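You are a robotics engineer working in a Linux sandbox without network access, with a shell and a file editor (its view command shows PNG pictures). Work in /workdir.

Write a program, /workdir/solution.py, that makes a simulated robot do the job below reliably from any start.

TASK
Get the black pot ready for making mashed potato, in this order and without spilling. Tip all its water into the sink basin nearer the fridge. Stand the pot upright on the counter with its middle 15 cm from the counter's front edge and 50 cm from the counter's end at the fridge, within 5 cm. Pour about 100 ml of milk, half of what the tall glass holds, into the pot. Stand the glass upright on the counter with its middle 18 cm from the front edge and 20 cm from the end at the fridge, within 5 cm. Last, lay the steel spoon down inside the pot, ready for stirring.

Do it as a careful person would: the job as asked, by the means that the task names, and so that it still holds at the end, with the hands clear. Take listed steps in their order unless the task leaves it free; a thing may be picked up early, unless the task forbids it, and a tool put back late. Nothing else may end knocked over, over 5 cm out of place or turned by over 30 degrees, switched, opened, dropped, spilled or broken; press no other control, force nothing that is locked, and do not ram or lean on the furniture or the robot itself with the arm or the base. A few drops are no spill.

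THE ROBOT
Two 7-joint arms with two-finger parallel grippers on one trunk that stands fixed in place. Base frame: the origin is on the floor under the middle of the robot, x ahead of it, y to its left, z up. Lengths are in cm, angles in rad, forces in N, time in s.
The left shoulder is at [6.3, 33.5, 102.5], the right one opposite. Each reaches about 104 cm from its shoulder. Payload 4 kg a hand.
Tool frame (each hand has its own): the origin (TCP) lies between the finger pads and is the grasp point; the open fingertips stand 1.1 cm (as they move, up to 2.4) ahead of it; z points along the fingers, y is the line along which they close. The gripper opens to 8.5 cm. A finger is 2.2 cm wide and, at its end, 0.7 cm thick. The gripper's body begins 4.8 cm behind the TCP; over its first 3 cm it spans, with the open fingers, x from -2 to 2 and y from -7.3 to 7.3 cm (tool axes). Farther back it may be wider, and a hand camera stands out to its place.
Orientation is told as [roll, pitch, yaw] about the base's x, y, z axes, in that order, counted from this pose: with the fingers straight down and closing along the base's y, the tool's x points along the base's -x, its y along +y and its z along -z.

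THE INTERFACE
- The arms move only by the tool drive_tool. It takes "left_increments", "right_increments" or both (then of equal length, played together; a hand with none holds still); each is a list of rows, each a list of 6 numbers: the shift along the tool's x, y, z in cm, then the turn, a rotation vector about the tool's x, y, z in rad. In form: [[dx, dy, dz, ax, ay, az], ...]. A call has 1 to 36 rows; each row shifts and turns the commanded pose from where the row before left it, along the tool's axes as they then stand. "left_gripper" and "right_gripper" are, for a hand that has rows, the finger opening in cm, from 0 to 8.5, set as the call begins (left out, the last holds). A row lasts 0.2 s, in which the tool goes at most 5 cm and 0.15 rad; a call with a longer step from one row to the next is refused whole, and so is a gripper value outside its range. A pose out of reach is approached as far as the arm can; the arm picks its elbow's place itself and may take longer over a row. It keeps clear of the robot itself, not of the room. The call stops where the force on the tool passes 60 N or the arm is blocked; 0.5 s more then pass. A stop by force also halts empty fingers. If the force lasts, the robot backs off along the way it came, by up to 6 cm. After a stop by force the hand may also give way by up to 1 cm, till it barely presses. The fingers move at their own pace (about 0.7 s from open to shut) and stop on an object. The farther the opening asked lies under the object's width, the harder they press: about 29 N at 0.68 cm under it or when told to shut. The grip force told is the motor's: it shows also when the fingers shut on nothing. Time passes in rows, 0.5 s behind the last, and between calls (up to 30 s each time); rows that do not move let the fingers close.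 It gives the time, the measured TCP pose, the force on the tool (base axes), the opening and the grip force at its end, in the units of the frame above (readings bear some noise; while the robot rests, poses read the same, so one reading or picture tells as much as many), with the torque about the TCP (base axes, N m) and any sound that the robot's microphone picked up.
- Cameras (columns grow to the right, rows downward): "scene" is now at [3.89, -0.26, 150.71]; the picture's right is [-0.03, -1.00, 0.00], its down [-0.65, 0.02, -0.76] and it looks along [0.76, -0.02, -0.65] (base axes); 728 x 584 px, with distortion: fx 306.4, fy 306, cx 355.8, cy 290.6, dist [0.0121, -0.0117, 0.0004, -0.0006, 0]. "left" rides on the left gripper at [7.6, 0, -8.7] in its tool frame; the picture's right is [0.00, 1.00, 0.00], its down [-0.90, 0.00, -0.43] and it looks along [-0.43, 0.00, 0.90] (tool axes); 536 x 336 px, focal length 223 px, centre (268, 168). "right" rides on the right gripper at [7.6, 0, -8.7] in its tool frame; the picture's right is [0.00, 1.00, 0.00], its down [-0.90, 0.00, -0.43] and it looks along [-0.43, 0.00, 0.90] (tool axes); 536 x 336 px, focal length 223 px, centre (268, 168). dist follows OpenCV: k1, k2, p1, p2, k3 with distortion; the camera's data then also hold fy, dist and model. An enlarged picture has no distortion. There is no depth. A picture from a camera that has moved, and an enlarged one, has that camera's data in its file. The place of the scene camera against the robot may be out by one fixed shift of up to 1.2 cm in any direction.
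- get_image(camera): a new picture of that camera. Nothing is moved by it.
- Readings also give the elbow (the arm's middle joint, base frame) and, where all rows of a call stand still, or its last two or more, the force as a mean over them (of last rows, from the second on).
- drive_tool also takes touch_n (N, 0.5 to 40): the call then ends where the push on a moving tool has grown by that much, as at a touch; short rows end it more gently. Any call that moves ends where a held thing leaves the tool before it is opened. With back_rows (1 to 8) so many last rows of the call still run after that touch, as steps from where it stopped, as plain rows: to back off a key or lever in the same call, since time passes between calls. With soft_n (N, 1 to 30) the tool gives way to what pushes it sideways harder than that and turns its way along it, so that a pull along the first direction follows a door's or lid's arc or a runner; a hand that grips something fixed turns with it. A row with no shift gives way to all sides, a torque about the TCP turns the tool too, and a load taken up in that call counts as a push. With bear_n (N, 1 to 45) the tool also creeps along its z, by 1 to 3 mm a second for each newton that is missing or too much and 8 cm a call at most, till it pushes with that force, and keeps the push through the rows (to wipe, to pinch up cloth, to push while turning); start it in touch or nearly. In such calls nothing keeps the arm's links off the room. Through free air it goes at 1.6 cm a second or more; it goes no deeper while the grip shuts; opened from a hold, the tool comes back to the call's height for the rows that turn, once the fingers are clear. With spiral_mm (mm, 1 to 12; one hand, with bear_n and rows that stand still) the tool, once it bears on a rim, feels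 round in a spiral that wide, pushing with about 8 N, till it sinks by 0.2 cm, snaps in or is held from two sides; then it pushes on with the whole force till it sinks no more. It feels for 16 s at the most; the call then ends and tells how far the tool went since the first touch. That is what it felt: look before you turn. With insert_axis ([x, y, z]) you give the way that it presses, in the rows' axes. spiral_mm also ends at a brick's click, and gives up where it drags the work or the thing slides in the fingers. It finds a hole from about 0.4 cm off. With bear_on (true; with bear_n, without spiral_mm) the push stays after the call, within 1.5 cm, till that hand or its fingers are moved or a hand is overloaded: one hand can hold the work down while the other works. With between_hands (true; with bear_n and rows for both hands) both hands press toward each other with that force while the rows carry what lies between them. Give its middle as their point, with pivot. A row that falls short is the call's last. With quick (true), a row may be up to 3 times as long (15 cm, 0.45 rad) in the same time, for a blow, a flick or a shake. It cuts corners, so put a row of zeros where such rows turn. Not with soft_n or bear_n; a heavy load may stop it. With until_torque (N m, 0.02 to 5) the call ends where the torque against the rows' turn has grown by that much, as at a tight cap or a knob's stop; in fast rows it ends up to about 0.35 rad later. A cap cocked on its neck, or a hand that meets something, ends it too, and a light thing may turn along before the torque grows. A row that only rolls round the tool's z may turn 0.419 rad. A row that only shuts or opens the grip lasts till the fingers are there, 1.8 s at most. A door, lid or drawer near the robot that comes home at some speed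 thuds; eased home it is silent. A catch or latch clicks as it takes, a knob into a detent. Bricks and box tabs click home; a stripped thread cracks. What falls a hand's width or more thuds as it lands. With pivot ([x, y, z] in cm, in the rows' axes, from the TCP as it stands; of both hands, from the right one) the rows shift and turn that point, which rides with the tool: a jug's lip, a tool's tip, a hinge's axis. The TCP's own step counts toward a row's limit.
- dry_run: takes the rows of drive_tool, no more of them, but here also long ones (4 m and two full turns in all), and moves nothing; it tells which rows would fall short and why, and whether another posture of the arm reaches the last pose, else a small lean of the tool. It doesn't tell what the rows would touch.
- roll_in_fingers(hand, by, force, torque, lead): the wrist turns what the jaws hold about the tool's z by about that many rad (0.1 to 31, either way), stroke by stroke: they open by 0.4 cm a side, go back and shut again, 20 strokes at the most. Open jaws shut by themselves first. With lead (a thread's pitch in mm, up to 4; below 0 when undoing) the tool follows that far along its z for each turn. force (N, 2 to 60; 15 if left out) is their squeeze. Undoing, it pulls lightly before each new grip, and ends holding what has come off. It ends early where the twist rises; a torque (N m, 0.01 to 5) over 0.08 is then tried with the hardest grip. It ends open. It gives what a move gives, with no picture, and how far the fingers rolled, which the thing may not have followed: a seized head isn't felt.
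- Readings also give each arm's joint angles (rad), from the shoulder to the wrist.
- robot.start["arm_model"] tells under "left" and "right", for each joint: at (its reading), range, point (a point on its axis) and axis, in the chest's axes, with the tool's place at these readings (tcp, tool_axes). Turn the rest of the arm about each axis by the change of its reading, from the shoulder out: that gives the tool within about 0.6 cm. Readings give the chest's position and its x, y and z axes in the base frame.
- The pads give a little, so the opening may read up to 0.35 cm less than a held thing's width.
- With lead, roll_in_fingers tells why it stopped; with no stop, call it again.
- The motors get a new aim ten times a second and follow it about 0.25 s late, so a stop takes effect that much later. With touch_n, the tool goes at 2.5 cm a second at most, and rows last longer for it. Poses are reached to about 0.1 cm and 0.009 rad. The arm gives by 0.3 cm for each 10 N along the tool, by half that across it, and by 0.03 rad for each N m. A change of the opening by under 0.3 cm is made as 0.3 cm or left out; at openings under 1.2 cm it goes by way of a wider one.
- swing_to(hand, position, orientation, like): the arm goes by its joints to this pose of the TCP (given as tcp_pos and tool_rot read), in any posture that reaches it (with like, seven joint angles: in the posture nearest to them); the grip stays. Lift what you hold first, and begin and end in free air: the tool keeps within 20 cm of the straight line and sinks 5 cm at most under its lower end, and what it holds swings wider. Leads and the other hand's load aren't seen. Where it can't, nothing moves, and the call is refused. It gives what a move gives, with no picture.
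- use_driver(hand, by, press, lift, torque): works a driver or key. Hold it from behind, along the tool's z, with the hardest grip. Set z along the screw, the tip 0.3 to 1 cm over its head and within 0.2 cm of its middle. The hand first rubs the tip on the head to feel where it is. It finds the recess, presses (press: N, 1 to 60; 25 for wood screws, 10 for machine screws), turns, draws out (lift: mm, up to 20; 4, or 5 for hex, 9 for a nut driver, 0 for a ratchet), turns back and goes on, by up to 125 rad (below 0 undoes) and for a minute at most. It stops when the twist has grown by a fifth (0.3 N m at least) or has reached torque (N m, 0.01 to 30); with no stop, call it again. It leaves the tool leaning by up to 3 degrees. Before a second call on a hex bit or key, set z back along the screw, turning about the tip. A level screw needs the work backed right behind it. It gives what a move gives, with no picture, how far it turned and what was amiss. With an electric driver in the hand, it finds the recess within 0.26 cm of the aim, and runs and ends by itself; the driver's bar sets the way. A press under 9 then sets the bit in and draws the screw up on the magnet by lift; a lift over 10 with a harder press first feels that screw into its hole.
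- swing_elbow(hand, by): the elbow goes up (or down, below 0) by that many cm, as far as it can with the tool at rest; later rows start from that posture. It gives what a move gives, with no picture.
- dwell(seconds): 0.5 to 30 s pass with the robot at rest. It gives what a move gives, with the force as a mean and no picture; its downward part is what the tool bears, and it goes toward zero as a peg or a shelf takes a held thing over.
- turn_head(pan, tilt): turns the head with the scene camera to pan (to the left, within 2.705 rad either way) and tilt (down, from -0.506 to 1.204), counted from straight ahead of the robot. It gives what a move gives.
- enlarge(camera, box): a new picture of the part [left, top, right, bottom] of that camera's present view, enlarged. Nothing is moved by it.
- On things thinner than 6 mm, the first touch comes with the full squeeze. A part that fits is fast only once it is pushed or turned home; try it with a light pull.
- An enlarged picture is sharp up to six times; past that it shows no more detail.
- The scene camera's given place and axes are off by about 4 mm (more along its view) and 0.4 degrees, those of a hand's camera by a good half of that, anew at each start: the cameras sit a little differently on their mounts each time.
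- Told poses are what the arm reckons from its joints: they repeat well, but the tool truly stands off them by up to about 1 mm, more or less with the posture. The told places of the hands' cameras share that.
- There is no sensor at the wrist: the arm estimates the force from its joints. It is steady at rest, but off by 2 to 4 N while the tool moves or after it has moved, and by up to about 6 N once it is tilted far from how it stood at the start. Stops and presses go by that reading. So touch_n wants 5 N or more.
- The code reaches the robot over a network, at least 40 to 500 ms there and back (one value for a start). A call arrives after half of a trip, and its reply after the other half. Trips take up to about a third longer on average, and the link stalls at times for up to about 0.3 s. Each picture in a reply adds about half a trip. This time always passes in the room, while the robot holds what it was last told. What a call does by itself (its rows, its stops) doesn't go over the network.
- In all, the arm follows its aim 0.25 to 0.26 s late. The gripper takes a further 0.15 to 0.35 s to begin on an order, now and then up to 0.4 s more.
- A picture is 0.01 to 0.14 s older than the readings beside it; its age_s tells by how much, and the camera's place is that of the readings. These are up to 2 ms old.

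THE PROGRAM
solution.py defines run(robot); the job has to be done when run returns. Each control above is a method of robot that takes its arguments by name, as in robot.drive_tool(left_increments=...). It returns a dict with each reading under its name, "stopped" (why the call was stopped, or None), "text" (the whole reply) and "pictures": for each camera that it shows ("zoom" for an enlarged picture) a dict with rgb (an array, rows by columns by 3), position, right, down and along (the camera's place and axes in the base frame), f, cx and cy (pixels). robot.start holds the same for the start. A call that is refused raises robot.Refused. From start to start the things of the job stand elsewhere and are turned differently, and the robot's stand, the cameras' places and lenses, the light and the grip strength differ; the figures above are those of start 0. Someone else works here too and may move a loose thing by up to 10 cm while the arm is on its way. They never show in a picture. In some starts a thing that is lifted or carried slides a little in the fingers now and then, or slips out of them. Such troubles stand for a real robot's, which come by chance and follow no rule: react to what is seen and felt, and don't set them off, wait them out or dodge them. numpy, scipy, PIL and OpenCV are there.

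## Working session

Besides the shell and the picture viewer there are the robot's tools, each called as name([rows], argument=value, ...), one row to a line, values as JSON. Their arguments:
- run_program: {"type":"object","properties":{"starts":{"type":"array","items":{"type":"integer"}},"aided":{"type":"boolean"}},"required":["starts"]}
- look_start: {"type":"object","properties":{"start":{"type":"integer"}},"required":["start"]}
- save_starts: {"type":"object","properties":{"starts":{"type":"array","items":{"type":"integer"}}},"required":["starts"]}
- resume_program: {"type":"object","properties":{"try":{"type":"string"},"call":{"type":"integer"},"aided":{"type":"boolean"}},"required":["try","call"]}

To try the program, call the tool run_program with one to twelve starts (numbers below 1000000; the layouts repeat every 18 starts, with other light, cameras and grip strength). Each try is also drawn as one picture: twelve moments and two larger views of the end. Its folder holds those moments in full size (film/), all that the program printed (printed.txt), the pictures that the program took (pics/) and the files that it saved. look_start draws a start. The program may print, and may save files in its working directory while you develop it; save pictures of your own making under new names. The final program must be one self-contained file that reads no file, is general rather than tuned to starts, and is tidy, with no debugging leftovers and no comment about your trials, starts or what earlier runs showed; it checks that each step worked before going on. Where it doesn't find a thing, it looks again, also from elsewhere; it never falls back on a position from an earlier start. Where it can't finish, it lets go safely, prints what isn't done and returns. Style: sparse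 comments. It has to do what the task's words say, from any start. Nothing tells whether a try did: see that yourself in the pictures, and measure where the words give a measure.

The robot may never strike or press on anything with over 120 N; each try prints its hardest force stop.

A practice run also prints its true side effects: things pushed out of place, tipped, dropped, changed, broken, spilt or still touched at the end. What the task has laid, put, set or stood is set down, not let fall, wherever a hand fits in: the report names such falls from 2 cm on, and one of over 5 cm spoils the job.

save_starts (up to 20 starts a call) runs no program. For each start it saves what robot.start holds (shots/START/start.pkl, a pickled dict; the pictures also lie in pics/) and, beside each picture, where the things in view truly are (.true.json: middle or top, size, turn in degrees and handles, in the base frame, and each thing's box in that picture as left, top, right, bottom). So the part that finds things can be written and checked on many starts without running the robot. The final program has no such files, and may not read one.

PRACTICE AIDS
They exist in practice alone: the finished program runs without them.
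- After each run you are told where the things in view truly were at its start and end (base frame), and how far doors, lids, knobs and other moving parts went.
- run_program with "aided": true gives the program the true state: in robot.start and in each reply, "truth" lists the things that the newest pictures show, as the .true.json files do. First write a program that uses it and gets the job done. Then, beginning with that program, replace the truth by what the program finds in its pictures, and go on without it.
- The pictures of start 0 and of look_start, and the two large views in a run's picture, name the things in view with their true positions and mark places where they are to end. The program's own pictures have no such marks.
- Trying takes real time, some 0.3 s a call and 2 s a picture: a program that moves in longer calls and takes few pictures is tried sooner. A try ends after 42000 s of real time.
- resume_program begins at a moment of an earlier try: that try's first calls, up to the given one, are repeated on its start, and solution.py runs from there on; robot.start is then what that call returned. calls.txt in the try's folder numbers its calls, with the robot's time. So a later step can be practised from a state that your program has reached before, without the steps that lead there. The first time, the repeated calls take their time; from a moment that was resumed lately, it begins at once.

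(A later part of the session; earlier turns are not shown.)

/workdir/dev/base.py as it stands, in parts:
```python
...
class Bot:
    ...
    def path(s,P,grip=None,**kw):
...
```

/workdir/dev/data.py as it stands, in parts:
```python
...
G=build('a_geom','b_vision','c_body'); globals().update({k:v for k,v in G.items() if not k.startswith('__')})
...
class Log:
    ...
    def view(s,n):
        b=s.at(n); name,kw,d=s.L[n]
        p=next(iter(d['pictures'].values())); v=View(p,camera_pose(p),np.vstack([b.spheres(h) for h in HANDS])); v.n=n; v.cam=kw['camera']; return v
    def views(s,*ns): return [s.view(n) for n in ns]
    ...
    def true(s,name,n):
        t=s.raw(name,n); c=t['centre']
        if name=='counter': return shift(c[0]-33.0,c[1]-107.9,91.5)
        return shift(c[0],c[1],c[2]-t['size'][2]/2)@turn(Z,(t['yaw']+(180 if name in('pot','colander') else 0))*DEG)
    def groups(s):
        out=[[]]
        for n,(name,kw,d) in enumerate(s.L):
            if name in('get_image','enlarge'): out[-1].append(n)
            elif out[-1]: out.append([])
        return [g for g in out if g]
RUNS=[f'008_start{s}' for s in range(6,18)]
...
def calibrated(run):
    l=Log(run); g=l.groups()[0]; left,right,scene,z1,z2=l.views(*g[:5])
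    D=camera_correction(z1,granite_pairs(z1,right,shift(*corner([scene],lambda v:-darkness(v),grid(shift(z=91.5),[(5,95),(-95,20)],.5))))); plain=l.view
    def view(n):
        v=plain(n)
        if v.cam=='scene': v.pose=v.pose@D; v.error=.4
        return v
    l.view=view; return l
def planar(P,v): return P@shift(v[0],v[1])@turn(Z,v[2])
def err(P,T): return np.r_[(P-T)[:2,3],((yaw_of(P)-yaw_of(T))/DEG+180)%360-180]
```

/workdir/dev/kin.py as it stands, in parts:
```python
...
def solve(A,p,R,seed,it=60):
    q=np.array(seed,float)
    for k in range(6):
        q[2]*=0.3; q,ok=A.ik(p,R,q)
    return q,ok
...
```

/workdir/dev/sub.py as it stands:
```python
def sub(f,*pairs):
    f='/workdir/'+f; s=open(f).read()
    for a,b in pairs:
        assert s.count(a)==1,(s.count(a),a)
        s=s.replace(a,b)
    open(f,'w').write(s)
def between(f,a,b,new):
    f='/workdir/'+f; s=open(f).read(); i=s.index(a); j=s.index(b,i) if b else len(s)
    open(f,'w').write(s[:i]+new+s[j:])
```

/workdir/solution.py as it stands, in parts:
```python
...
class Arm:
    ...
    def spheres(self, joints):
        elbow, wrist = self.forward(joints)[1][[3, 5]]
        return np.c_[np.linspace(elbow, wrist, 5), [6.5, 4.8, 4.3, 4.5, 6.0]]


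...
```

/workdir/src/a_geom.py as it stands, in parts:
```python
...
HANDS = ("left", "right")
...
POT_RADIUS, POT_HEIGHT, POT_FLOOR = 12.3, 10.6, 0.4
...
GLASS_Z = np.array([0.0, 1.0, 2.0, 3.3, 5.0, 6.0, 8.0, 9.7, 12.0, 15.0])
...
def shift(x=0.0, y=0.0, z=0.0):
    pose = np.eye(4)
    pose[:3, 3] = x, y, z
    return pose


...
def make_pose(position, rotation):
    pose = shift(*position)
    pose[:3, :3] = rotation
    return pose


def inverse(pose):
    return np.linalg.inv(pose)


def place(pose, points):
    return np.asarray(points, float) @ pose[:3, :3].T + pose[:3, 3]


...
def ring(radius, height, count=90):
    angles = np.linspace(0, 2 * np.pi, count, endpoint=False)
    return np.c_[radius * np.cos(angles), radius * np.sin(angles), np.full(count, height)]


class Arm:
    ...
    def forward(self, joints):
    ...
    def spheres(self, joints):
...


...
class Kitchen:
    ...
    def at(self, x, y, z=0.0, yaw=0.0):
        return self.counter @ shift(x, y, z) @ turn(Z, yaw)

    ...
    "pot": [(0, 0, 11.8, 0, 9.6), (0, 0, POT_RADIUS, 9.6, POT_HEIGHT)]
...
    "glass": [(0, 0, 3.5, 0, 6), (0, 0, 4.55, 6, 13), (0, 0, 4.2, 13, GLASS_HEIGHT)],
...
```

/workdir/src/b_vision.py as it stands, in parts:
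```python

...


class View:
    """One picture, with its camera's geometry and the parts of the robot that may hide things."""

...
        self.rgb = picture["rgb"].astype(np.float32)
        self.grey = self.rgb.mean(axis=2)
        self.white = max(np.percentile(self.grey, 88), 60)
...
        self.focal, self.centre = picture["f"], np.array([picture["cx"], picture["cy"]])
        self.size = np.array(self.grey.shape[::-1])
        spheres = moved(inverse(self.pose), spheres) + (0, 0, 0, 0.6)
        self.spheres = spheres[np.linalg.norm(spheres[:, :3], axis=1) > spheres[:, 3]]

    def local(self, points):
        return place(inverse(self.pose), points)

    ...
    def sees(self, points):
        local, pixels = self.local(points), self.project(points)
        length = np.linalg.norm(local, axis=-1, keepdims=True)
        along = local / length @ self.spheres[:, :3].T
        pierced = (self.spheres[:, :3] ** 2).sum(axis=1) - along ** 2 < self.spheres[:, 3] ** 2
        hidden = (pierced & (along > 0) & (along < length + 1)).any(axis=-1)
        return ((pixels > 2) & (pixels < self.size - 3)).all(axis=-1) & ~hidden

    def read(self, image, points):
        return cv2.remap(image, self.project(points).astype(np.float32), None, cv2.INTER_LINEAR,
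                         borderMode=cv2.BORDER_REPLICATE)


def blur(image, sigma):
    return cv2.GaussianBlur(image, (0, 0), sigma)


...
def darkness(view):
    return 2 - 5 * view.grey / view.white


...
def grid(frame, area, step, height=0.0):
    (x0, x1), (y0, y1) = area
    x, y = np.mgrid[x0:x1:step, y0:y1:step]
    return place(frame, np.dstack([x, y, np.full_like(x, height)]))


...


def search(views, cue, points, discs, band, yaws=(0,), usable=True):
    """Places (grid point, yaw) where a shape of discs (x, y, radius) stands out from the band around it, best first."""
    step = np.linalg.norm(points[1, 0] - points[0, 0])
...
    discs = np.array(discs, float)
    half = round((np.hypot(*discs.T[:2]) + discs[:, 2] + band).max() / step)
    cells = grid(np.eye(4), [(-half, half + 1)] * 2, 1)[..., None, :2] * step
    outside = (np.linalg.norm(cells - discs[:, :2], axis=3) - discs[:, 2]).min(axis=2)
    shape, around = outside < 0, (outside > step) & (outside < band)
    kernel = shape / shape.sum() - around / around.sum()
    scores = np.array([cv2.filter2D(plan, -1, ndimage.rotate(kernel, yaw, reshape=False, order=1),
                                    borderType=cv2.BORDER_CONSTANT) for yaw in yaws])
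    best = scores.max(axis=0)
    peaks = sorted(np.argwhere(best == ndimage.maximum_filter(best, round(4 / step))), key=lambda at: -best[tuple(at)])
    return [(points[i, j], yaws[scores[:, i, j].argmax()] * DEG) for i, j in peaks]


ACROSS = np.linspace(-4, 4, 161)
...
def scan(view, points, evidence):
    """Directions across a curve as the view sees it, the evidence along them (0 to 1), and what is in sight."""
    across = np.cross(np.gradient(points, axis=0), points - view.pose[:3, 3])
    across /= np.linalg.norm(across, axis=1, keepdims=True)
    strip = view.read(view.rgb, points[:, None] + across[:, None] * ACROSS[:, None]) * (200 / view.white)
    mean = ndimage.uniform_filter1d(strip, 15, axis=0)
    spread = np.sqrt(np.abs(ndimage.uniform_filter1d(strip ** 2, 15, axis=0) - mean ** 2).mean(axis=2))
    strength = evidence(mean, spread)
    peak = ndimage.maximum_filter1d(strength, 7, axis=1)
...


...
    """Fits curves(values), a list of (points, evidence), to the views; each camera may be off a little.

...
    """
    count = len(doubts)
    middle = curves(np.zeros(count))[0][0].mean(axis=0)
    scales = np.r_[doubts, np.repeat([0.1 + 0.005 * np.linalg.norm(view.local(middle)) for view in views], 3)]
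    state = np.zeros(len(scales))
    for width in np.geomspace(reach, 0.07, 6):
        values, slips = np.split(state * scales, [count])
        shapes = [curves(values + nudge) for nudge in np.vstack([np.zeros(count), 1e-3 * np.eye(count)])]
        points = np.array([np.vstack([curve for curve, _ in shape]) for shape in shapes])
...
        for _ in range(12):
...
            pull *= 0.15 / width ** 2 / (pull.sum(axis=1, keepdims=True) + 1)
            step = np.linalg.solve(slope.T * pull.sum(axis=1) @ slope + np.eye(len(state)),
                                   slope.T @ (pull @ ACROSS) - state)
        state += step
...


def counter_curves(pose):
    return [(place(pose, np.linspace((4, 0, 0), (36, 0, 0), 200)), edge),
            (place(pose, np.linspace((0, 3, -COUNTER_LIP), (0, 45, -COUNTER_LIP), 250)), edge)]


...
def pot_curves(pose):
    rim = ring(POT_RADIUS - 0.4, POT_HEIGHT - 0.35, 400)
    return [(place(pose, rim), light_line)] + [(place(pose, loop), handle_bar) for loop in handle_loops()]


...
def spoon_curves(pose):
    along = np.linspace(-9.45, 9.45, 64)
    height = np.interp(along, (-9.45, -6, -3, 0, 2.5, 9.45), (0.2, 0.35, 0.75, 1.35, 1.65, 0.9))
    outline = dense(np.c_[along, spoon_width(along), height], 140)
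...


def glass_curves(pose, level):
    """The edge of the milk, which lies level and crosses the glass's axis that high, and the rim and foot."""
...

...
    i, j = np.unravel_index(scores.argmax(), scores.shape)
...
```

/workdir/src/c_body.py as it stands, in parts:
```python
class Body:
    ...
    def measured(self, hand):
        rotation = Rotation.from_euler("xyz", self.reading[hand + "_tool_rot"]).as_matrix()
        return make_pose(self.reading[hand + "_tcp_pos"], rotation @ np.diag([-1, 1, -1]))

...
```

```bash
cd /workdir && python - <<'E'
import sys; sys.path.insert(0,'dev')
from sub import *
sub('src/a_geom.py',("[[4.05, 11.8], [3.75, 13.3], [3.35, 14.75],","[[4.0, 11.8], [3.7, 13.3], [3.3, 14.75],"),("(x, y, 2.4, 7.3, 9.1)","(x, y, 2.4, 7.9, 9.6)"),
('''        elbow, wrist = self.forward(joints)[1][[3, 5]]
        return np.c_[np.linspace(elbow, wrist, 5), [6.5, 4.8, 4.3, 4.5, 6.0]]''',
'''        shoulder, elbow, wrist = self.forward(joints)[1][[1, 3, 5]]
        centres = np.vstack([np.linspace(shoulder, elbow, 7)[3:6], np.linspace(elbow, wrist, 6)])
        return np.c_[centres, [4.6, 4.6, 5.0, 6.5, 5.0, 4.4, 4.3, 4.6, 6.0]]'''))
sub('src/b_vision.py',
("ring(POT_RADIUS - 0.37, POT_HEIGHT - 0.25, 400)","ring(POT_RADIUS - 0.4, POT_HEIGHT - 0.35, 400)"),
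("def __init__(self, picture, spheres, correction):","def __init__(self, picture, pose, spheres):"),
('''        axes = np.c_[picture["right"], picture["down"], picture["along"]]
        self.pose = make_pose(picture["position"], axes) @ correction
''','''        self.pose = pose
'''),
('''class View:''','''def camera_pose(picture):
    return make_pose(picture["position"], np.c_[picture["right"], picture["down"], picture["along"]])


class View:'''))
between('src/b_vision.py','def fit(','def counter_curves','''def fit(views, curves, doubts, reach=0.8):
    """Fits curves(values), a list of (points, evidence), to the views; each camera may be off a little.

    The values start at zero, and doubts are their likely sizes. Returns the agreement (0 to 1) and the values.
    """
    count = len(doubts)
    middle = curves(np.zeros(count))[0][0].mean(axis=0)
    scales = np.r_[doubts, np.repeat([0.1 + 0.005 * np.linalg.norm(view.local(middle)) for view in views], 3)]
    state = np.zeros(len(scales))
    for width in np.geomspace(reach, 0.07, 6):
        values, slips = np.split(state * scales, [count])
        shapes = [curves(values + nudge) for nudge in np.vstack([np.zeros(count), 1e-3 * np.eye(count)])]
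        points = np.array([np.vstack([curve for curve, _ in shape]) for shape in shapes])
        scans = [[scan(view, curve + slip, evidence) for curve, evidence in shapes[0]]
                 for view, slip in zip(views, slips.reshape(-1, 3))]
        across, strength, seen = (np.array([np.concatenate([one[part] for one in each]) for each in scans])
                                  for part in range(3))
        slope = np.dstack([np.einsum("knd,vnd->vnk", points[1:] - points[0], across) / 1e-3,
                           np.einsum("vw,vnd->vnwd", np.eye(len(views)), across).reshape(*seen.shape, -1)])
        slope, found, step = slope[seen][::3] * scales, strength[seen][::3], np.zeros(len(state))
        for _ in range(12):
            pull = found * np.exp(-0.5 * ((ACROSS - (slope @ step)[:, None]) / width) ** 2)
            pull *= 0.15 / width ** 2 / (pull.sum(axis=1, keepdims=True) + 1)
            step = np.linalg.solve(slope.T * pull.sum(axis=1) @ slope + np.eye(len(state)),
                                   slope.T @ (pull @ ACROSS) - state)
        state += step
    starts = np.cumsum([0] + [len(curve) for curve, _ in shapes[0][:-1]])
    hits = (strength[..., np.abs(ACROSS) < 0.12].max(axis=2) * seen).sum(axis=0)
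    shares = np.add.reduceat(hits + 0.02, starts) / np.add.reduceat(seen.sum(axis=0) + 0.05, starts)
    return 1 / np.mean(1 / shares), (state * scales)[:count]


''')
sub('src/b_vision.py',('''    seen = view.sees(points)
    return across, strength ** 3 / (peak ** 3 + 8) * seen[:, None] * (np.abs(ACROSS) < 2.5), seen''','''    return across, strength ** 3 / (peak ** 3 + 8) * (np.abs(ACROSS) < 3), view.sees(points)'''),
('''    return [(place(pose, outline * (1, side, 1)), edge) for side in (1, -1)]''','''    return [(place(pose, part * (1, side, 1)), edge) for side in (1, -1) for part in np.split(outline, [90])]'''))
between('src/b_vision.py','def rough_counter',None,'''def corner(views, cue, points):
    """The grid point at the near right corner of a field that shows the cue."""
    pattern = np.full((66, 66), -1, np.float32)
    pattern[6:, 6:], pattern[13:, 13:] = 1, 0
    scores = cv2.matchTemplate(overhead(views, cue, points), pattern, cv2.TM_CCORR)
    i, j = np.unravel_index(scores.argmax(), scores.shape)
    return points[i + 6, j + 6]
''')
sub('src/b_vision.py',('''def search(views''','''def overhead(views, cue, points):
    return sum(view.sees(points) * view.read(blur(np.clip(cue(view), -1, 1), 0.8), points) for view in views)


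def search(views'''),('''    plan = sum(usable * view.sees(points) * view.read(blur(np.clip(cue(view), -1, 1), 0.8), points) for view in views)''','''    plan = usable * overhead(views, cue, points)'''))
sub('dev/data.py',("v=View(next(iter(d['pictures'].values())),np.vstack([b.spheres(h) for h in HANDS]),np.eye(4))","p=next(iter(d['pictures'].values())); v=View(p,camera_pose(p),np.vstack([b.spheres(h) for h in HANDS]))"),
("rough_counter(scene)","shift(*corner([scene],lambda v:-darkness(v),grid(shift(z=91.5),[(5,95),(-95,20)],.5)))"))
E
cat > /tmp/a.py <<'E'
import sys,time; sys.path.insert(0,'dev')
from data import *
from collections import defaultdict
rng=np.random.default_rng(0); R=defaultdict(list)
def one(name,vs,P):
    if name=='glass': q,v=fit(vs,lambda v:glass_curves(P@shift(v[0],v[1]),8+v[2]),[1,1,.5]); return q,P@shift(*v[:2])
    q,v=fit(vs,lambda v:G[name+'_curves'](planar(P,v)),[1,1,.08]); return q,planar(P,v)
for r in RUNS[int(sys.argv[1])::2]:
    l=calibrated(r); gs=l.groups(); g=gs[0]; C=l.true('counter',0); left,right,scene,z1,z2=l.views(*g[:5])
    s=place(inverse(C),corner([left,z2],smoothness,grid(C,[(-1,55),(45,130)],.5)))[:2]
    p,_=search([scene,right,left],yellowness,grid(C,[(0,66),(0,100)],.5,9),[(0,0,11.4)],4)[0]; P=shift(*p[:2],91.5)
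    q,v=fit([z2,right,left],lambda v:[(place(P@shift(*v),ring(11.4,10.6,400)),edge)],[2,2],1.5)
    print(r,'sink',s,'col',place(inverse(C),p)[:2]-(38.2,54.5),place(inverse(C),p)[:2]+v-(38.2,54.5),round(q,2))
    cases=[('pot','rest',g[5:7]),('glass','rest',g[7:9]),('spoon','rest',g[9:11])]
    for g in gs[1:]:
        b=l.at(g[0])
        if len(g)==4 and 1.2<b.width('right')<1.7: cases.append(('glass','potheld',g[2:3]))
        if len(g)==6 and 5<b.width('left')<7.2: cases.append(('pot','glassheld',g[3:]))
        for name in ('pot','glass','spoon'):
            T=l.true(name,g[-1]); h='left' if name=='glass' else 'right'
            if np.linalg.norm((b.measured(h)-T)[:2,3])<(19 if name=='pot' else 9) and abs(b.width(h)-{'pot':3,'glass':8.5,'spoon':2.6}[name])<.15 and T[2,3]<91.7 and g[0]<118: cases.append((name,'near',g))
    for name,kind,g in cases:
        vs=l.views(*g); T=l.true(name,g[-1])
        q,F=one(name,vs,planar(T,rng.normal(0,1,3)*[.3,.3,.02])); e=err(F,T); R[name,kind,'true'].append(q); R[name,kind,'err'].append(np.hypot(*e[:2]))
        for k in range(3):
            a=rng.uniform(0,6.3) if k else rng.choice([0,np.pi]); d=rng.uniform(2,8)
            q,F=one(name,vs,planar(T,[d*np.cos(a),d*np.sin(a),0]))
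            if np.hypot(*err(F,T)[:2])>1: R[name,kind,'false'].append(q)
for k in sorted(R): print(k,np.sort(R[k])[:5] if k[2]=='true' else np.sort(R[k])[::-1][:5])
E
(python /tmp/a.py 0 > /tmp/o0 & python /tmp/a.py 1 > /tmp/o1; wait; paste /tmp/o0 /tmp/o1) | sed 's/  */ /g'
```

```text
008_start6 sink [14. 79.] col [0.8 0.5] [-0.14 -0.25] 0.46	008_start7 sink [ 9. 79.5] col [1.8 0.5] [-0.01 0.27] 0.63
008_start8 sink [ 9. 79.5] col [1.8 0.5] [0.37 0.23] 0.63	008_start9 sink [ 9. 74.] col [1.3 0. ] [ 0.16 -0.24] 0.6
008_start10 sink [14. 79.5] col [1.3 0.5] [0.16 0.18] 0.61	008_start11 sink [13.5 79.5] col [1.8 0.5] [-0.08 -0.05] 0.56
008_start12 sink [ 8.5 79.5] col [1.3 0.5] [-0.09 0.04] 0.59	008_start13 sink [ 9. 79.5] col [1.8 0. ] [ 0.14 -0.16] 0.59
008_start14 sink [13. 79.5] col [1.3 0.5] [0.12 0.12] 0.5	008_start15 sink [ 9. 78.5] col [0.8 0. ] [ 0.18 -0.36] 0.64
008_start16 sink [13. 79.5] col [1.8 0. ] [0.15 0.01] 0.66	008_start17 sink [ 9. 79.] col [1.3 0.5] [0.06 0. ] 0.54
('glass', 'near', 'err') [0.34 0.32 0.31 0.3 0.26]	('glass', 'near', 'err') [0.41 0.35 0.17 0.14 0.14]
('glass', 'near', 'false') [0.21 0.19 0.18 0.17 0.16]	('glass', 'near', 'false') [0.19 0.18 0.18 0.16 0.15]
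('glass', 'near', 'true') [0.54 0.55 0.56 0.58 0.59]	('glass', 'near', 'true') [0.45 0.49 0.51 0.53 0.56]
('glass', 'potheld', 'err') [0.22 0.2 0.17 0.15 0.12]	('glass', 'potheld', 'err') [0.63 0.31 0.25 0.23 0.18]
('glass', 'potheld', 'false') [0.66 0.49 0.49 0.2 0.2 ]	('glass', 'potheld', 'false') [0.62 0.17 0.17 0.16 0.15]
('glass', 'potheld', 'true') [0.49 0.62 0.65 0.66 0.66]	('glass', 'potheld', 'true') [0.62 0.64 0.65 0.66 0.68]
('glass', 'rest', 'err') [0.35 0.19 0.17 0.12 0.12]	('glass', 'rest', 'err') [0.46 0.33 0.24 0.18 0.16]
('glass', 'rest', 'false') [0.17 0.16 0.15 0.14 0.14]	('glass', 'rest', 'false') [0.19 0.16 0.15 0.15 0.13]
('glass', 'rest', 'true') [0.59 0.6 0.61 0.64 0.65]	('glass', 'rest', 'true') [0.47 0.52 0.55 0.62 0.63]
('pot', 'glassheld', 'err') [0.38 0.31 0.28 0.19 0.1 ]	('pot', 'glassheld', 'err') [0.75 0.38 0.24 0.15 0.11]
('pot', 'glassheld', 'false') [0.23 0.12 0.11 0.11 0.1 ]	('pot', 'glassheld', 'false') [0.47 0.28 0.26 0.11 0.08]
('pot', 'glassheld', 'true') [0.54 0.59 0.71 0.73 0.78]	('pot', 'glassheld', 'true') [0.5 0.59 0.67 0.69 0.71]
('pot', 'near', 'err') [0.35 0.35 0.32 0.24 0.22]	('pot', 'near', 'err') [0.51 0.27 0.25 0.25 0.24]
('pot', 'near', 'false') [0.11 0.1 0.1 0.1 0.09]	('pot', 'near', 'false') [0.15 0.13 0.11 0.11 0.11]
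('pot', 'near', 'true') [0.6 0.66 0.67 0.67 0.67]	('pot', 'near', 'true') [0.6 0.66 0.66 0.67 0.68]
('pot', 'rest', 'err') [0.28 0.2 0.17 0.16 0.15]	('pot', 'rest', 'err') [0.33 0.23 0.2 0.16 0.13]
('pot', 'rest', 'false') [0.13 0.09 0.08 0.08 0.07]	('pot', 'rest', 'false') [0.11 0.1 0.09 0.09 0.09]
('pot', 'rest', 'true') [0.72 0.75 0.76 0.78 0.79]	('pot', 'rest', 'true') [0.78 0.78 0.79 0.8 0.8 ]
('spoon', 'near', 'err') [0.45 0.29 0.23 0.2 0.19]	('spoon', 'near', 'err') [0.7 0.59 0.5 0.41 0.36]
('spoon', 'near', 'false') [0.63 0.31 0.31 0.28 0.28]	('spoon', 'near', 'false') [0.35 0.29 0.28 0.25 0.25]
('spoon', 'near', 'true') [0.45 0.5 0.53 0.54 0.56]	('spoon', 'near', 'true') [0.48 0.57 0.57 0.58 0.58]
('spoon', 'rest', 'err') [0.51 0.38 0.28 0.22 0.19]	('spoon', 'rest', 'err') [0.62 0.4 0.2 0.2 0.2 ]
('spoon', 'rest', 'false') [0.41 0.3 0.3 0.26 0.23]	('spoon', 'rest', 'false') [0.37 0.27 0.27 0.23 0.23]
('spoon', 'rest', 'true') [0.36 0.52 0.6 0.63 0.7 ]	('spoon', 'rest', 'true') [0.6 0.6 0.64 0.65 0.66]
```

```bash
cd /workdir; ls; ls src dev runs; wc -l src/*.py
```

```text
dev
pics
runs
shots
solution.py
src
start0
dev:
base.py
cam.py
d_job_draft.py
data.py
e1.py
e2.py
e3.py
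e4.py
fake.py
fk.sh
ikfit.py
k1.py
k2.py
k3.py
k4.py
k5.py
k6.py
k7.py
k8.py
kin.py
lay.py
logpics.py
mont.py
sub.py

runs:
002_start0
003_start0
004_start0
005_start0
006_start1
007_start2
007_start3
007_start4
007_start5
008_start10
008_start11
008_start12
008_start13
008_start14
008_start15
008_start16
008_start17
008_start6
008_start7
008_start8
008_start9

src:
a_geom.py
b_eyes_stub.py
b_vision.py
c_body.py
d_plan.py
e_job.py
z_log.py
  286 src/a_geom.py
   64 src/b_eyes_stub.py
  247 src/b_vision.py
   78 src/c_body.py
  170 src/d_plan.py
  294 src/e_job.py
   40 src/z_log.py
 1179 total
```

```bash
cd /workdir; cat src/a_geom.py src/b_eyes_stub.py
```

```text
"""Empty the black pot into the sink, pour half the milk into it and lay the spoon inside.

Lengths are in cm. The counter frame has its origin at the counter's front corner by the fridge,
x toward the wall, y toward the sink and z up from the top.
"""
from itertools import product

import cv2
import numpy as np
from scipy import ndimage
from scipy.interpolate import PchipInterpolator
from scipy.optimize import brentq, least_squares, minimize
from scipy.spatial.transform import Rotation

HANDS = ("left", "right")
SIDE = {"left": 1, "right": -1}
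X, Y, Z = np.eye(3)
DEG = np.pi / 180

POT_GOAL = np.array([15.0, 50.0])
GLASS_GOAL = np.array([18.0, 20.0])
MILK_ML = 100.0

COUNTER_HEIGHT, COUNTER_LIP = 91.5, 3.0
POT_RADIUS, POT_HEIGHT, POT_FLOOR = 12.3, 10.6, 0.4
HANDLE_REACH, HANDLE_HEIGHT = 15.2, 8.8
HANDLE_LOOP = np.array([[4.0, 11.8], [3.7, 13.3], [3.3, 14.75], [2.4, 15.2], [1.2, 15.2], [0.0, 15.2]])
GLASS_Z = np.array([0.0, 1.0, 2.0, 3.3, 5.0, 6.0, 8.0, 9.7, 12.0, 15.0])
GLASS_R = np.array([3.1, 3.05, 2.85, 2.75, 3.15, 3.5, 4.2, 4.5, 4.35, 4.0])
GLASS_WALL, GLASS_FLOOR, GLASS_HEIGHT = 0.27, 0.9, 15.0
COLANDER_RADIUS, COLANDER_HEIGHT = 11.4, 10.6


class Trouble(Exception):
    """A step did not work out."""


def shift(x=0.0, y=0.0, z=0.0):
    pose = np.eye(4)
    pose[:3, 3] = x, y, z
    return pose


def turn(axis, angle):
    x, y, z = axis
    cross = np.array([[0, -z, y, 0], [z, 0, -x, 0], [-y, x, 0, 0], [0, 0, 0, 0]])
    return np.eye(4) + np.sin(angle) * cross + (1 - np.cos(angle)) * cross @ cross


def make_pose(position, rotation):
    pose = shift(*position)
    pose[:3, :3] = rotation
    return pose


def inverse(pose):
    return np.linalg.inv(pose)


def place(pose, points):
    return np.asarray(points, float) @ pose[:3, :3].T + pose[:3, 3]


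def yaw_of(pose):
    return np.arctan2(pose[1, 0], pose[0, 0])


def twist(a, b):
    """The shift and rotation vector that lead from pose a to pose b, in a's axes."""
    step = inverse(a) @ b
    return np.r_[step[:3, 3], Rotation.from_matrix(step[:3, :3]).as_rotvec()]


def from_twist(step):
    return make_pose(step[:3], Rotation.from_rotvec(step[3:]).as_matrix())


def gap(a, b):
    step = twist(a, b)
    return np.linalg.norm(step[:3]), np.linalg.norm(step[3:])


def line(a, b, pace=3.0, spin=0.12, ease=False):
    distance, angle = gap(a, b)
    count = int(max(distance / pace, angle / spin) * (1.5 if ease else 1)) + 1
    shares = np.arange(1, count + 1) / count
    if ease:
        shares = shares ** 2 * (3 - 2 * shares)
    step = twist(a, b)
    return [a @ from_twist(step * share) for share in shares]


def chain(poses, pace=3.0, spin=0.12):
    return [step for a, b in zip(poses, poses[1:]) for step in line(a, b, pace, spin)]


def aim(heading, dip):
    """Tool orientation with the fingers toward the heading, dipped below level, camera on top."""
    level = make_pose((0, 0, 0), np.c_[Z, -Y, X])
    return turn(Z, heading) @ turn(Y, dip) @ level


def ring(radius, height, count=90):
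    angles = np.linspace(0, 2 * np.pi, count, endpoint=False)
    return np.c_[radius * np.cos(angles), radius * np.sin(angles), np.full(count, height)]


class Arm:
    """Kinematics of one arm, from the model that the robot tells."""

    def __init__(self, start, hand):
        model = start["arm_model"][hand]
        chest = shift(*start["chest position"])
        self.side = SIDE[hand]
        self.home = np.array(model["at"])
        self.low, self.high = np.array(model["range"]).T
        self.points = place(chest, model["point"])
        self.axes = np.array(model["axis"]) / np.linalg.norm(model["axis"], axis=1)[:, None]
        axes = Rotation.from_matrix(np.array(model["tool_axes"]).T).as_matrix()
        self.tool = chest @ make_pose(model["tcp"], axes)

    def forward(self, joints):
        link, points, axes = np.eye(4), [], []
        for point, axis, angle in zip(self.points, self.axes, joints - self.home):
            points.append(place(link, point))
            axes.append(link[:3, :3] @ axis)
            link = link @ turn(axis, angle)
            link[:3, 3] = points[-1] - link[:3, :3] @ point
        return link @ self.tool, np.array(points), np.array(axes)

    def track(self, pose, joints):
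        """The nearest joint angles that reach the pose, or None."""
        for _ in range(25):
            tool, points, axes = self.forward(joints)
            error = (twist(tool, pose).reshape(2, 3) @ tool[:3, :3].T / [[30], [1]]).ravel()
            if np.abs(error).max() < 1e-3:
                return joints
            jacobian = np.vstack([np.cross(axes, tool[:3, 3] - points).T / 30, axes.T])
            step = jacobian.T @ np.linalg.solve(jacobian @ jacobian.T + 1e-4 * np.eye(6), error)
            joints = np.clip(joints + step * min(1, 0.5 / np.abs(step).max()), self.low, self.high)
        return None

    def postures(self, path, joints):
        """The joint angles that the arm passes through along tool poses, or None."""
        passed = [joints]
        for pose in path:
            passed.append(self.track(pose, passed[-1]))
            if passed[-1] is None:
                return None
        return passed

    def posture(self, pose, wrist_up=False):
        """Joint angles for the pose with the elbow up and the wrist bent down or up, or None."""
        wrist = place(pose, place(inverse(self.tool), self.points[5])) - self.points[1]
        upper, fore = np.linalg.norm(self.points[[3, 5]] - self.points[[1, 3]], axis=1)
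        span = np.linalg.norm(wrist)
        if not upper - fore < span < upper + fore:
            return None
        elbow = np.arccos((span ** 2 - upper ** 2 - fore ** 2) / (2 * upper * fore))
        lean = np.arccos(wrist[2] / span) - np.arcsin(fore * np.sin(elbow) / span)
        joints = np.array([-self.side * np.arctan2(wrist[1], wrist[0]), lean, 0, elbow, 0, 0, 0])
        tool, _, axes = self.forward(joints)
        basis = np.c_[np.cross(axes[5], axes[4]), axes[5], axes[4]]
        rest = basis.T @ pose[:3, :3] @ tool[:3, :3].T @ basis
        sign = -1 if wrist_up else 1
        joints[4:] = (np.arctan2(sign * rest[1, 2], sign * rest[0, 2]),
                      sign * np.arccos(np.clip(rest[2, 2], -1, 1)),
                      np.arctan2(sign * rest[2, 1], -sign * rest[2, 0]))
        return self.track(pose, np.clip(joints, self.low, self.high))

    def slack(self, joints):
        """How far the joints are from their ends and the elbow from straight."""
        return min((joints - self.low).min(), (self.high - joints).min(), joints[3] - 0.25)

    def spheres(self, joints):
        shoulder, elbow, wrist = self.forward(joints)[1][[1, 3, 5]]
        centres = np.vstack([np.linspace(shoulder, elbow, 7)[3:6], np.linspace(elbow, wrist, 6)])
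        return np.c_[centres, [4.6, 4.6, 5.0, 6.5, 5.0, 4.4, 4.3, 4.6, 6.0]]


def hand_spheres(pose, opening):
    """The hand from fingertips to wrist, as rows of centre and radius."""
    half = opening / 2
    ahead = np.sqrt(33.05 - (half - 0.57) ** 2) - 4.4
    joint = np.array([0, half + 1.9, ahead - 4.0, 1.4])
    knuckle = np.array([0, 5.0 + 0.16 * half, -6.35 - 0.55 * half, 1.4])
    side = np.array([[0.6, half + 0.35, ahead + 0.6, 0.5], [-0.6, half + 0.35, ahead + 0.6, 0.5],
                     [0, half + 0.5, ahead - 1.2, 1.0], joint, (joint + knuckle) / 2, knuckle,
                     [5.3, 2.8, -15.6, 2.2]])
    body = np.array([[0, 0, -10, 3.8], [0, 0, -13, 3.9], [0, 0, -17, 3.9], [0, 0, -21, 4.0],
                     [0, 0, -26, 4.8], [8.2, 0, -10.1, 2.2]])
    return moved(pose, np.vstack([side, side * [1, -1, 1, 1], body]))


def moved(pose, spheres):
    return np.c_[place(pose, spheres[:, :3]), spheres[:, 3]]


def handle_points():
    loops = np.vstack([HANDLE_LOOP * signs for signs in product((1, -1), repeat=2)])
    return np.c_[loops, np.full(len(loops), HANDLE_HEIGHT)]


def pot_spheres(pose):
    points = np.vstack([ring(POT_RADIUS - 0.7, POT_HEIGHT - 0.7, 48), ring(10.8, 0.7, 48), handle_points()])
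    return np.c_[place(pose, points), np.full(len(points), 0.7)]


def glass_spheres(pose):
    return moved(pose, np.array([[0, 0, 2.5, 3.6], [0, 0, 8.5, 4.5], [0, 0, 12.0, 5.0]]))


class Kitchen:
    """What is known of the room: the counter frame and the poses of the things, in the base frame."""

    FURNITURE = np.array([
        [[-10, -90, -90], [70, -3.5, 90]],   # fridge
        [[31, -5, 45], [70, 70, 130]],       # wall cabinet
        [[35.5, 0, 0], [70, 13.5, 22]],      # bottles along the back
        [[44, 0, 0], [70, 46, 29]],
        [[41, 109, 0], [70, 122, 31]],       # tap
    ])

    def __init__(self, counter):
        self.counter = counter
        self.basin = None
        self.things = {}

    def at(self, x, y, z=0.0, yaw=0.0):
        return self.counter @ shift(x, y, z) @ turn(Z, yaw)

    def spot(self, pose):
        return place(inverse(self.counter), pose[:3, 3])[:2]

    def clearance(self, spheres, **changes):
        """Least distance from the spheres to furniture and things; changes move things or drop them."""
        points = spheres[:, :3]
        local = place(inverse(self.counter), points)[:, None]
        beyond = np.maximum(self.FURNITURE[:, 0] - local, local - self.FURNITURE[:, 1])
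        distances = [np.linalg.norm(np.maximum(beyond, 0), axis=2).min(axis=1)]
        for name, pose in {**self.things, **changes}.items():
            if pose is None:
                continue
            local = place(inverse(pose), points)
            for x, y, radius, bottom, top in SHAPES[name]:
                across = np.hypot(local[:, 0] - x, local[:, 1] - y) - radius
                above = np.maximum(local[:, 2] - top, bottom - local[:, 2])
                inside = np.minimum(np.maximum(across, above), 0)
                distances.append(np.hypot(np.maximum(across, 0), np.maximum(above, 0)) + inside)
        return (np.min(distances, axis=0) - spheres[:, 3]).min()


# Upright cylinders that enclose each thing: x, y, radius, bottom, top.
SHAPES = {
    "pot": [(0, 0, 11.8, 0, 9.6), (0, 0, POT_RADIUS, 9.6, POT_HEIGHT)]
           + [(x, y, 2.4, 7.9, 9.6) for x in (-2.4, 0, 2.4) for y in (-13.9, 13.9)],
    "glass": [(0, 0, 3.5, 0, 6), (0, 0, 4.55, 6, 13), (0, 0, 4.2, 13, GLASS_HEIGHT)],
    "colander": [(0, 0, 9, 0, 5), (0, 0, COLANDER_RADIUS, 5, COLANDER_HEIGHT), (0, 0, 13.5, 12.5, 14)],
    "spoon": [(x, 0, 1.0, 0, 1.8) for x in np.arange(-8.5, 4, 1.5)] + [(5.3, 0, 2, 0, 1.8), (7.5, 0, 2, 0, 1.8)],
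}


def handle_grip(hand, lean):
    """The tool's pose on its handle in the pot's frame, leaning outward about the bar."""
    side = SIDE[hand]
    return shift(0, side * HANDLE_REACH, HANDLE_HEIGHT) @ turn(X, -side * lean) @ aim(0, np.pi / 2)


def glass_grip():
    """The tool's pose on the glass's waist, in a glass frame whose x is the way of approach."""
    return shift(-0.3, 0, 4.1) @ aim(0, 12 * DEG)


def milk_volume(level):
    heights = np.linspace(GLASS_FLOOR, level, 200)
    areas = np.pi * (np.interp(heights, GLASS_Z, GLASS_R) - GLASS_WALL) ** 2
    return areas.mean() * (level - GLASS_FLOOR)


def kept_volume(tilt):
    """What the glass holds below its lip at this tilt."""
    heights = np.linspace(GLASS_FLOOR, GLASS_HEIGHT, 300)
    radii = np.interp(heights, GLASS_Z, GLASS_R) - GLASS_WALL
    chord = np.clip((radii[-1] - (GLASS_HEIGHT - heights) / np.tan(tilt)) / radii, -1, 1)
    areas = radii ** 2 * (np.arccos(chord) - chord * np.sqrt(1 - chord ** 2))
    return areas.mean() * (GLASS_HEIGHT - GLASS_FLOOR)


class Eyes:
    NAMES = {"pot": "black pot", "glass": "tall glass", "spoon": "spoon", "counter": "sink counter"}

    def __init__(self, body):
        self.body = body; self.robot = body.robot; self.T = {}; self.last = {}
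        self.note(self.robot.start)
        for h in HANDS: self.keep(h, self.robot.start["pictures"][h])

    def keep(self, camera, c):
        P = make_pose(c["position"], np.c_[c["right"], c["down"], c["along"]])
        self.last[camera] = c, (P if camera == "scene" else inverse(self.body.measured(camera)) @ P)

    def note(self, d):
        for t in d.get("truth") or []: self.T[t["name"]] = t

    def take(self, camera):
        d = self.robot.get_image(camera=camera); self.note(d); self.keep(camera, d["pictures"][camera])

    def zoom(self, camera, point, radius):
        c, P = self.last[camera]
        if camera != "scene": P = self.body.measured(camera) @ P
        x, y, z = place(inverse(P), point)
        H, W = c["rgb"].shape[:2]
        r = radius * c["f"] / max(z, 1)
        if r > H * 0.45: return self.take(camera)
        w = r * W / H
        u = np.clip(c["cx"] + c["f"] * x / z, w, W - w); v = np.clip(c["cy"] + c["f"] * y / z, r, H - r)
        self.note(self.robot.enlarge(camera=camera, box=[int(u - w), int(v - r), int(u + w), int(v + r)]))

    def true(self, name):
        t = self.T[self.NAMES[name]]; c = t["centre"]
        if name == "counter": return shift(c[0] - 33.0, c[1] - 107.9, 91.5)
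        return shift(c[0], c[1], t["foot_top_z"][0]) @ turn(Z, (t["yaw"] + (180 if name == "pot" else 0)) * DEG)

    BALL = {"pot": (7, 19), "glass": (7.5, 10), "spoon": (1, 12)}

    def survey(self):
        for c in HANDS + ("scene",): self.take(c)
        for y in (-28, 22): self.zoom("scene", (55, y, 92), 30)
        K = Kitchen(self.true("counter")); K.basin = np.array([10.2, 75.5])
        K.things["colander"] = K.at(38.2, 54.5, 0, 32 * DEG)
        return K

    def shots(self, name, pose, cameras):
        h, r = self.BALL[name]
        for c in cameras: self.zoom(c, place(pose, (0, 0, h)), r)

    def find(self, name, K):
        self.shots(name, self.true(name), ["scene", "left" if name == "pot" else "right"])
        return self.true(name)

    def inspect(self, name, known):
        self.shots(name, known, ["scene", "right"] + ["left"] * (name != "spoon"))
        P = self.true(name)
        return make_pose(P[:3, 3], known[:3, :3]) if name == "glass" else P

    def held(self, name, pose):
        self.shots(name, pose, ["left", "right"] + ["scene"] * (name != "pot"))
        return pose


TILT = 45
```

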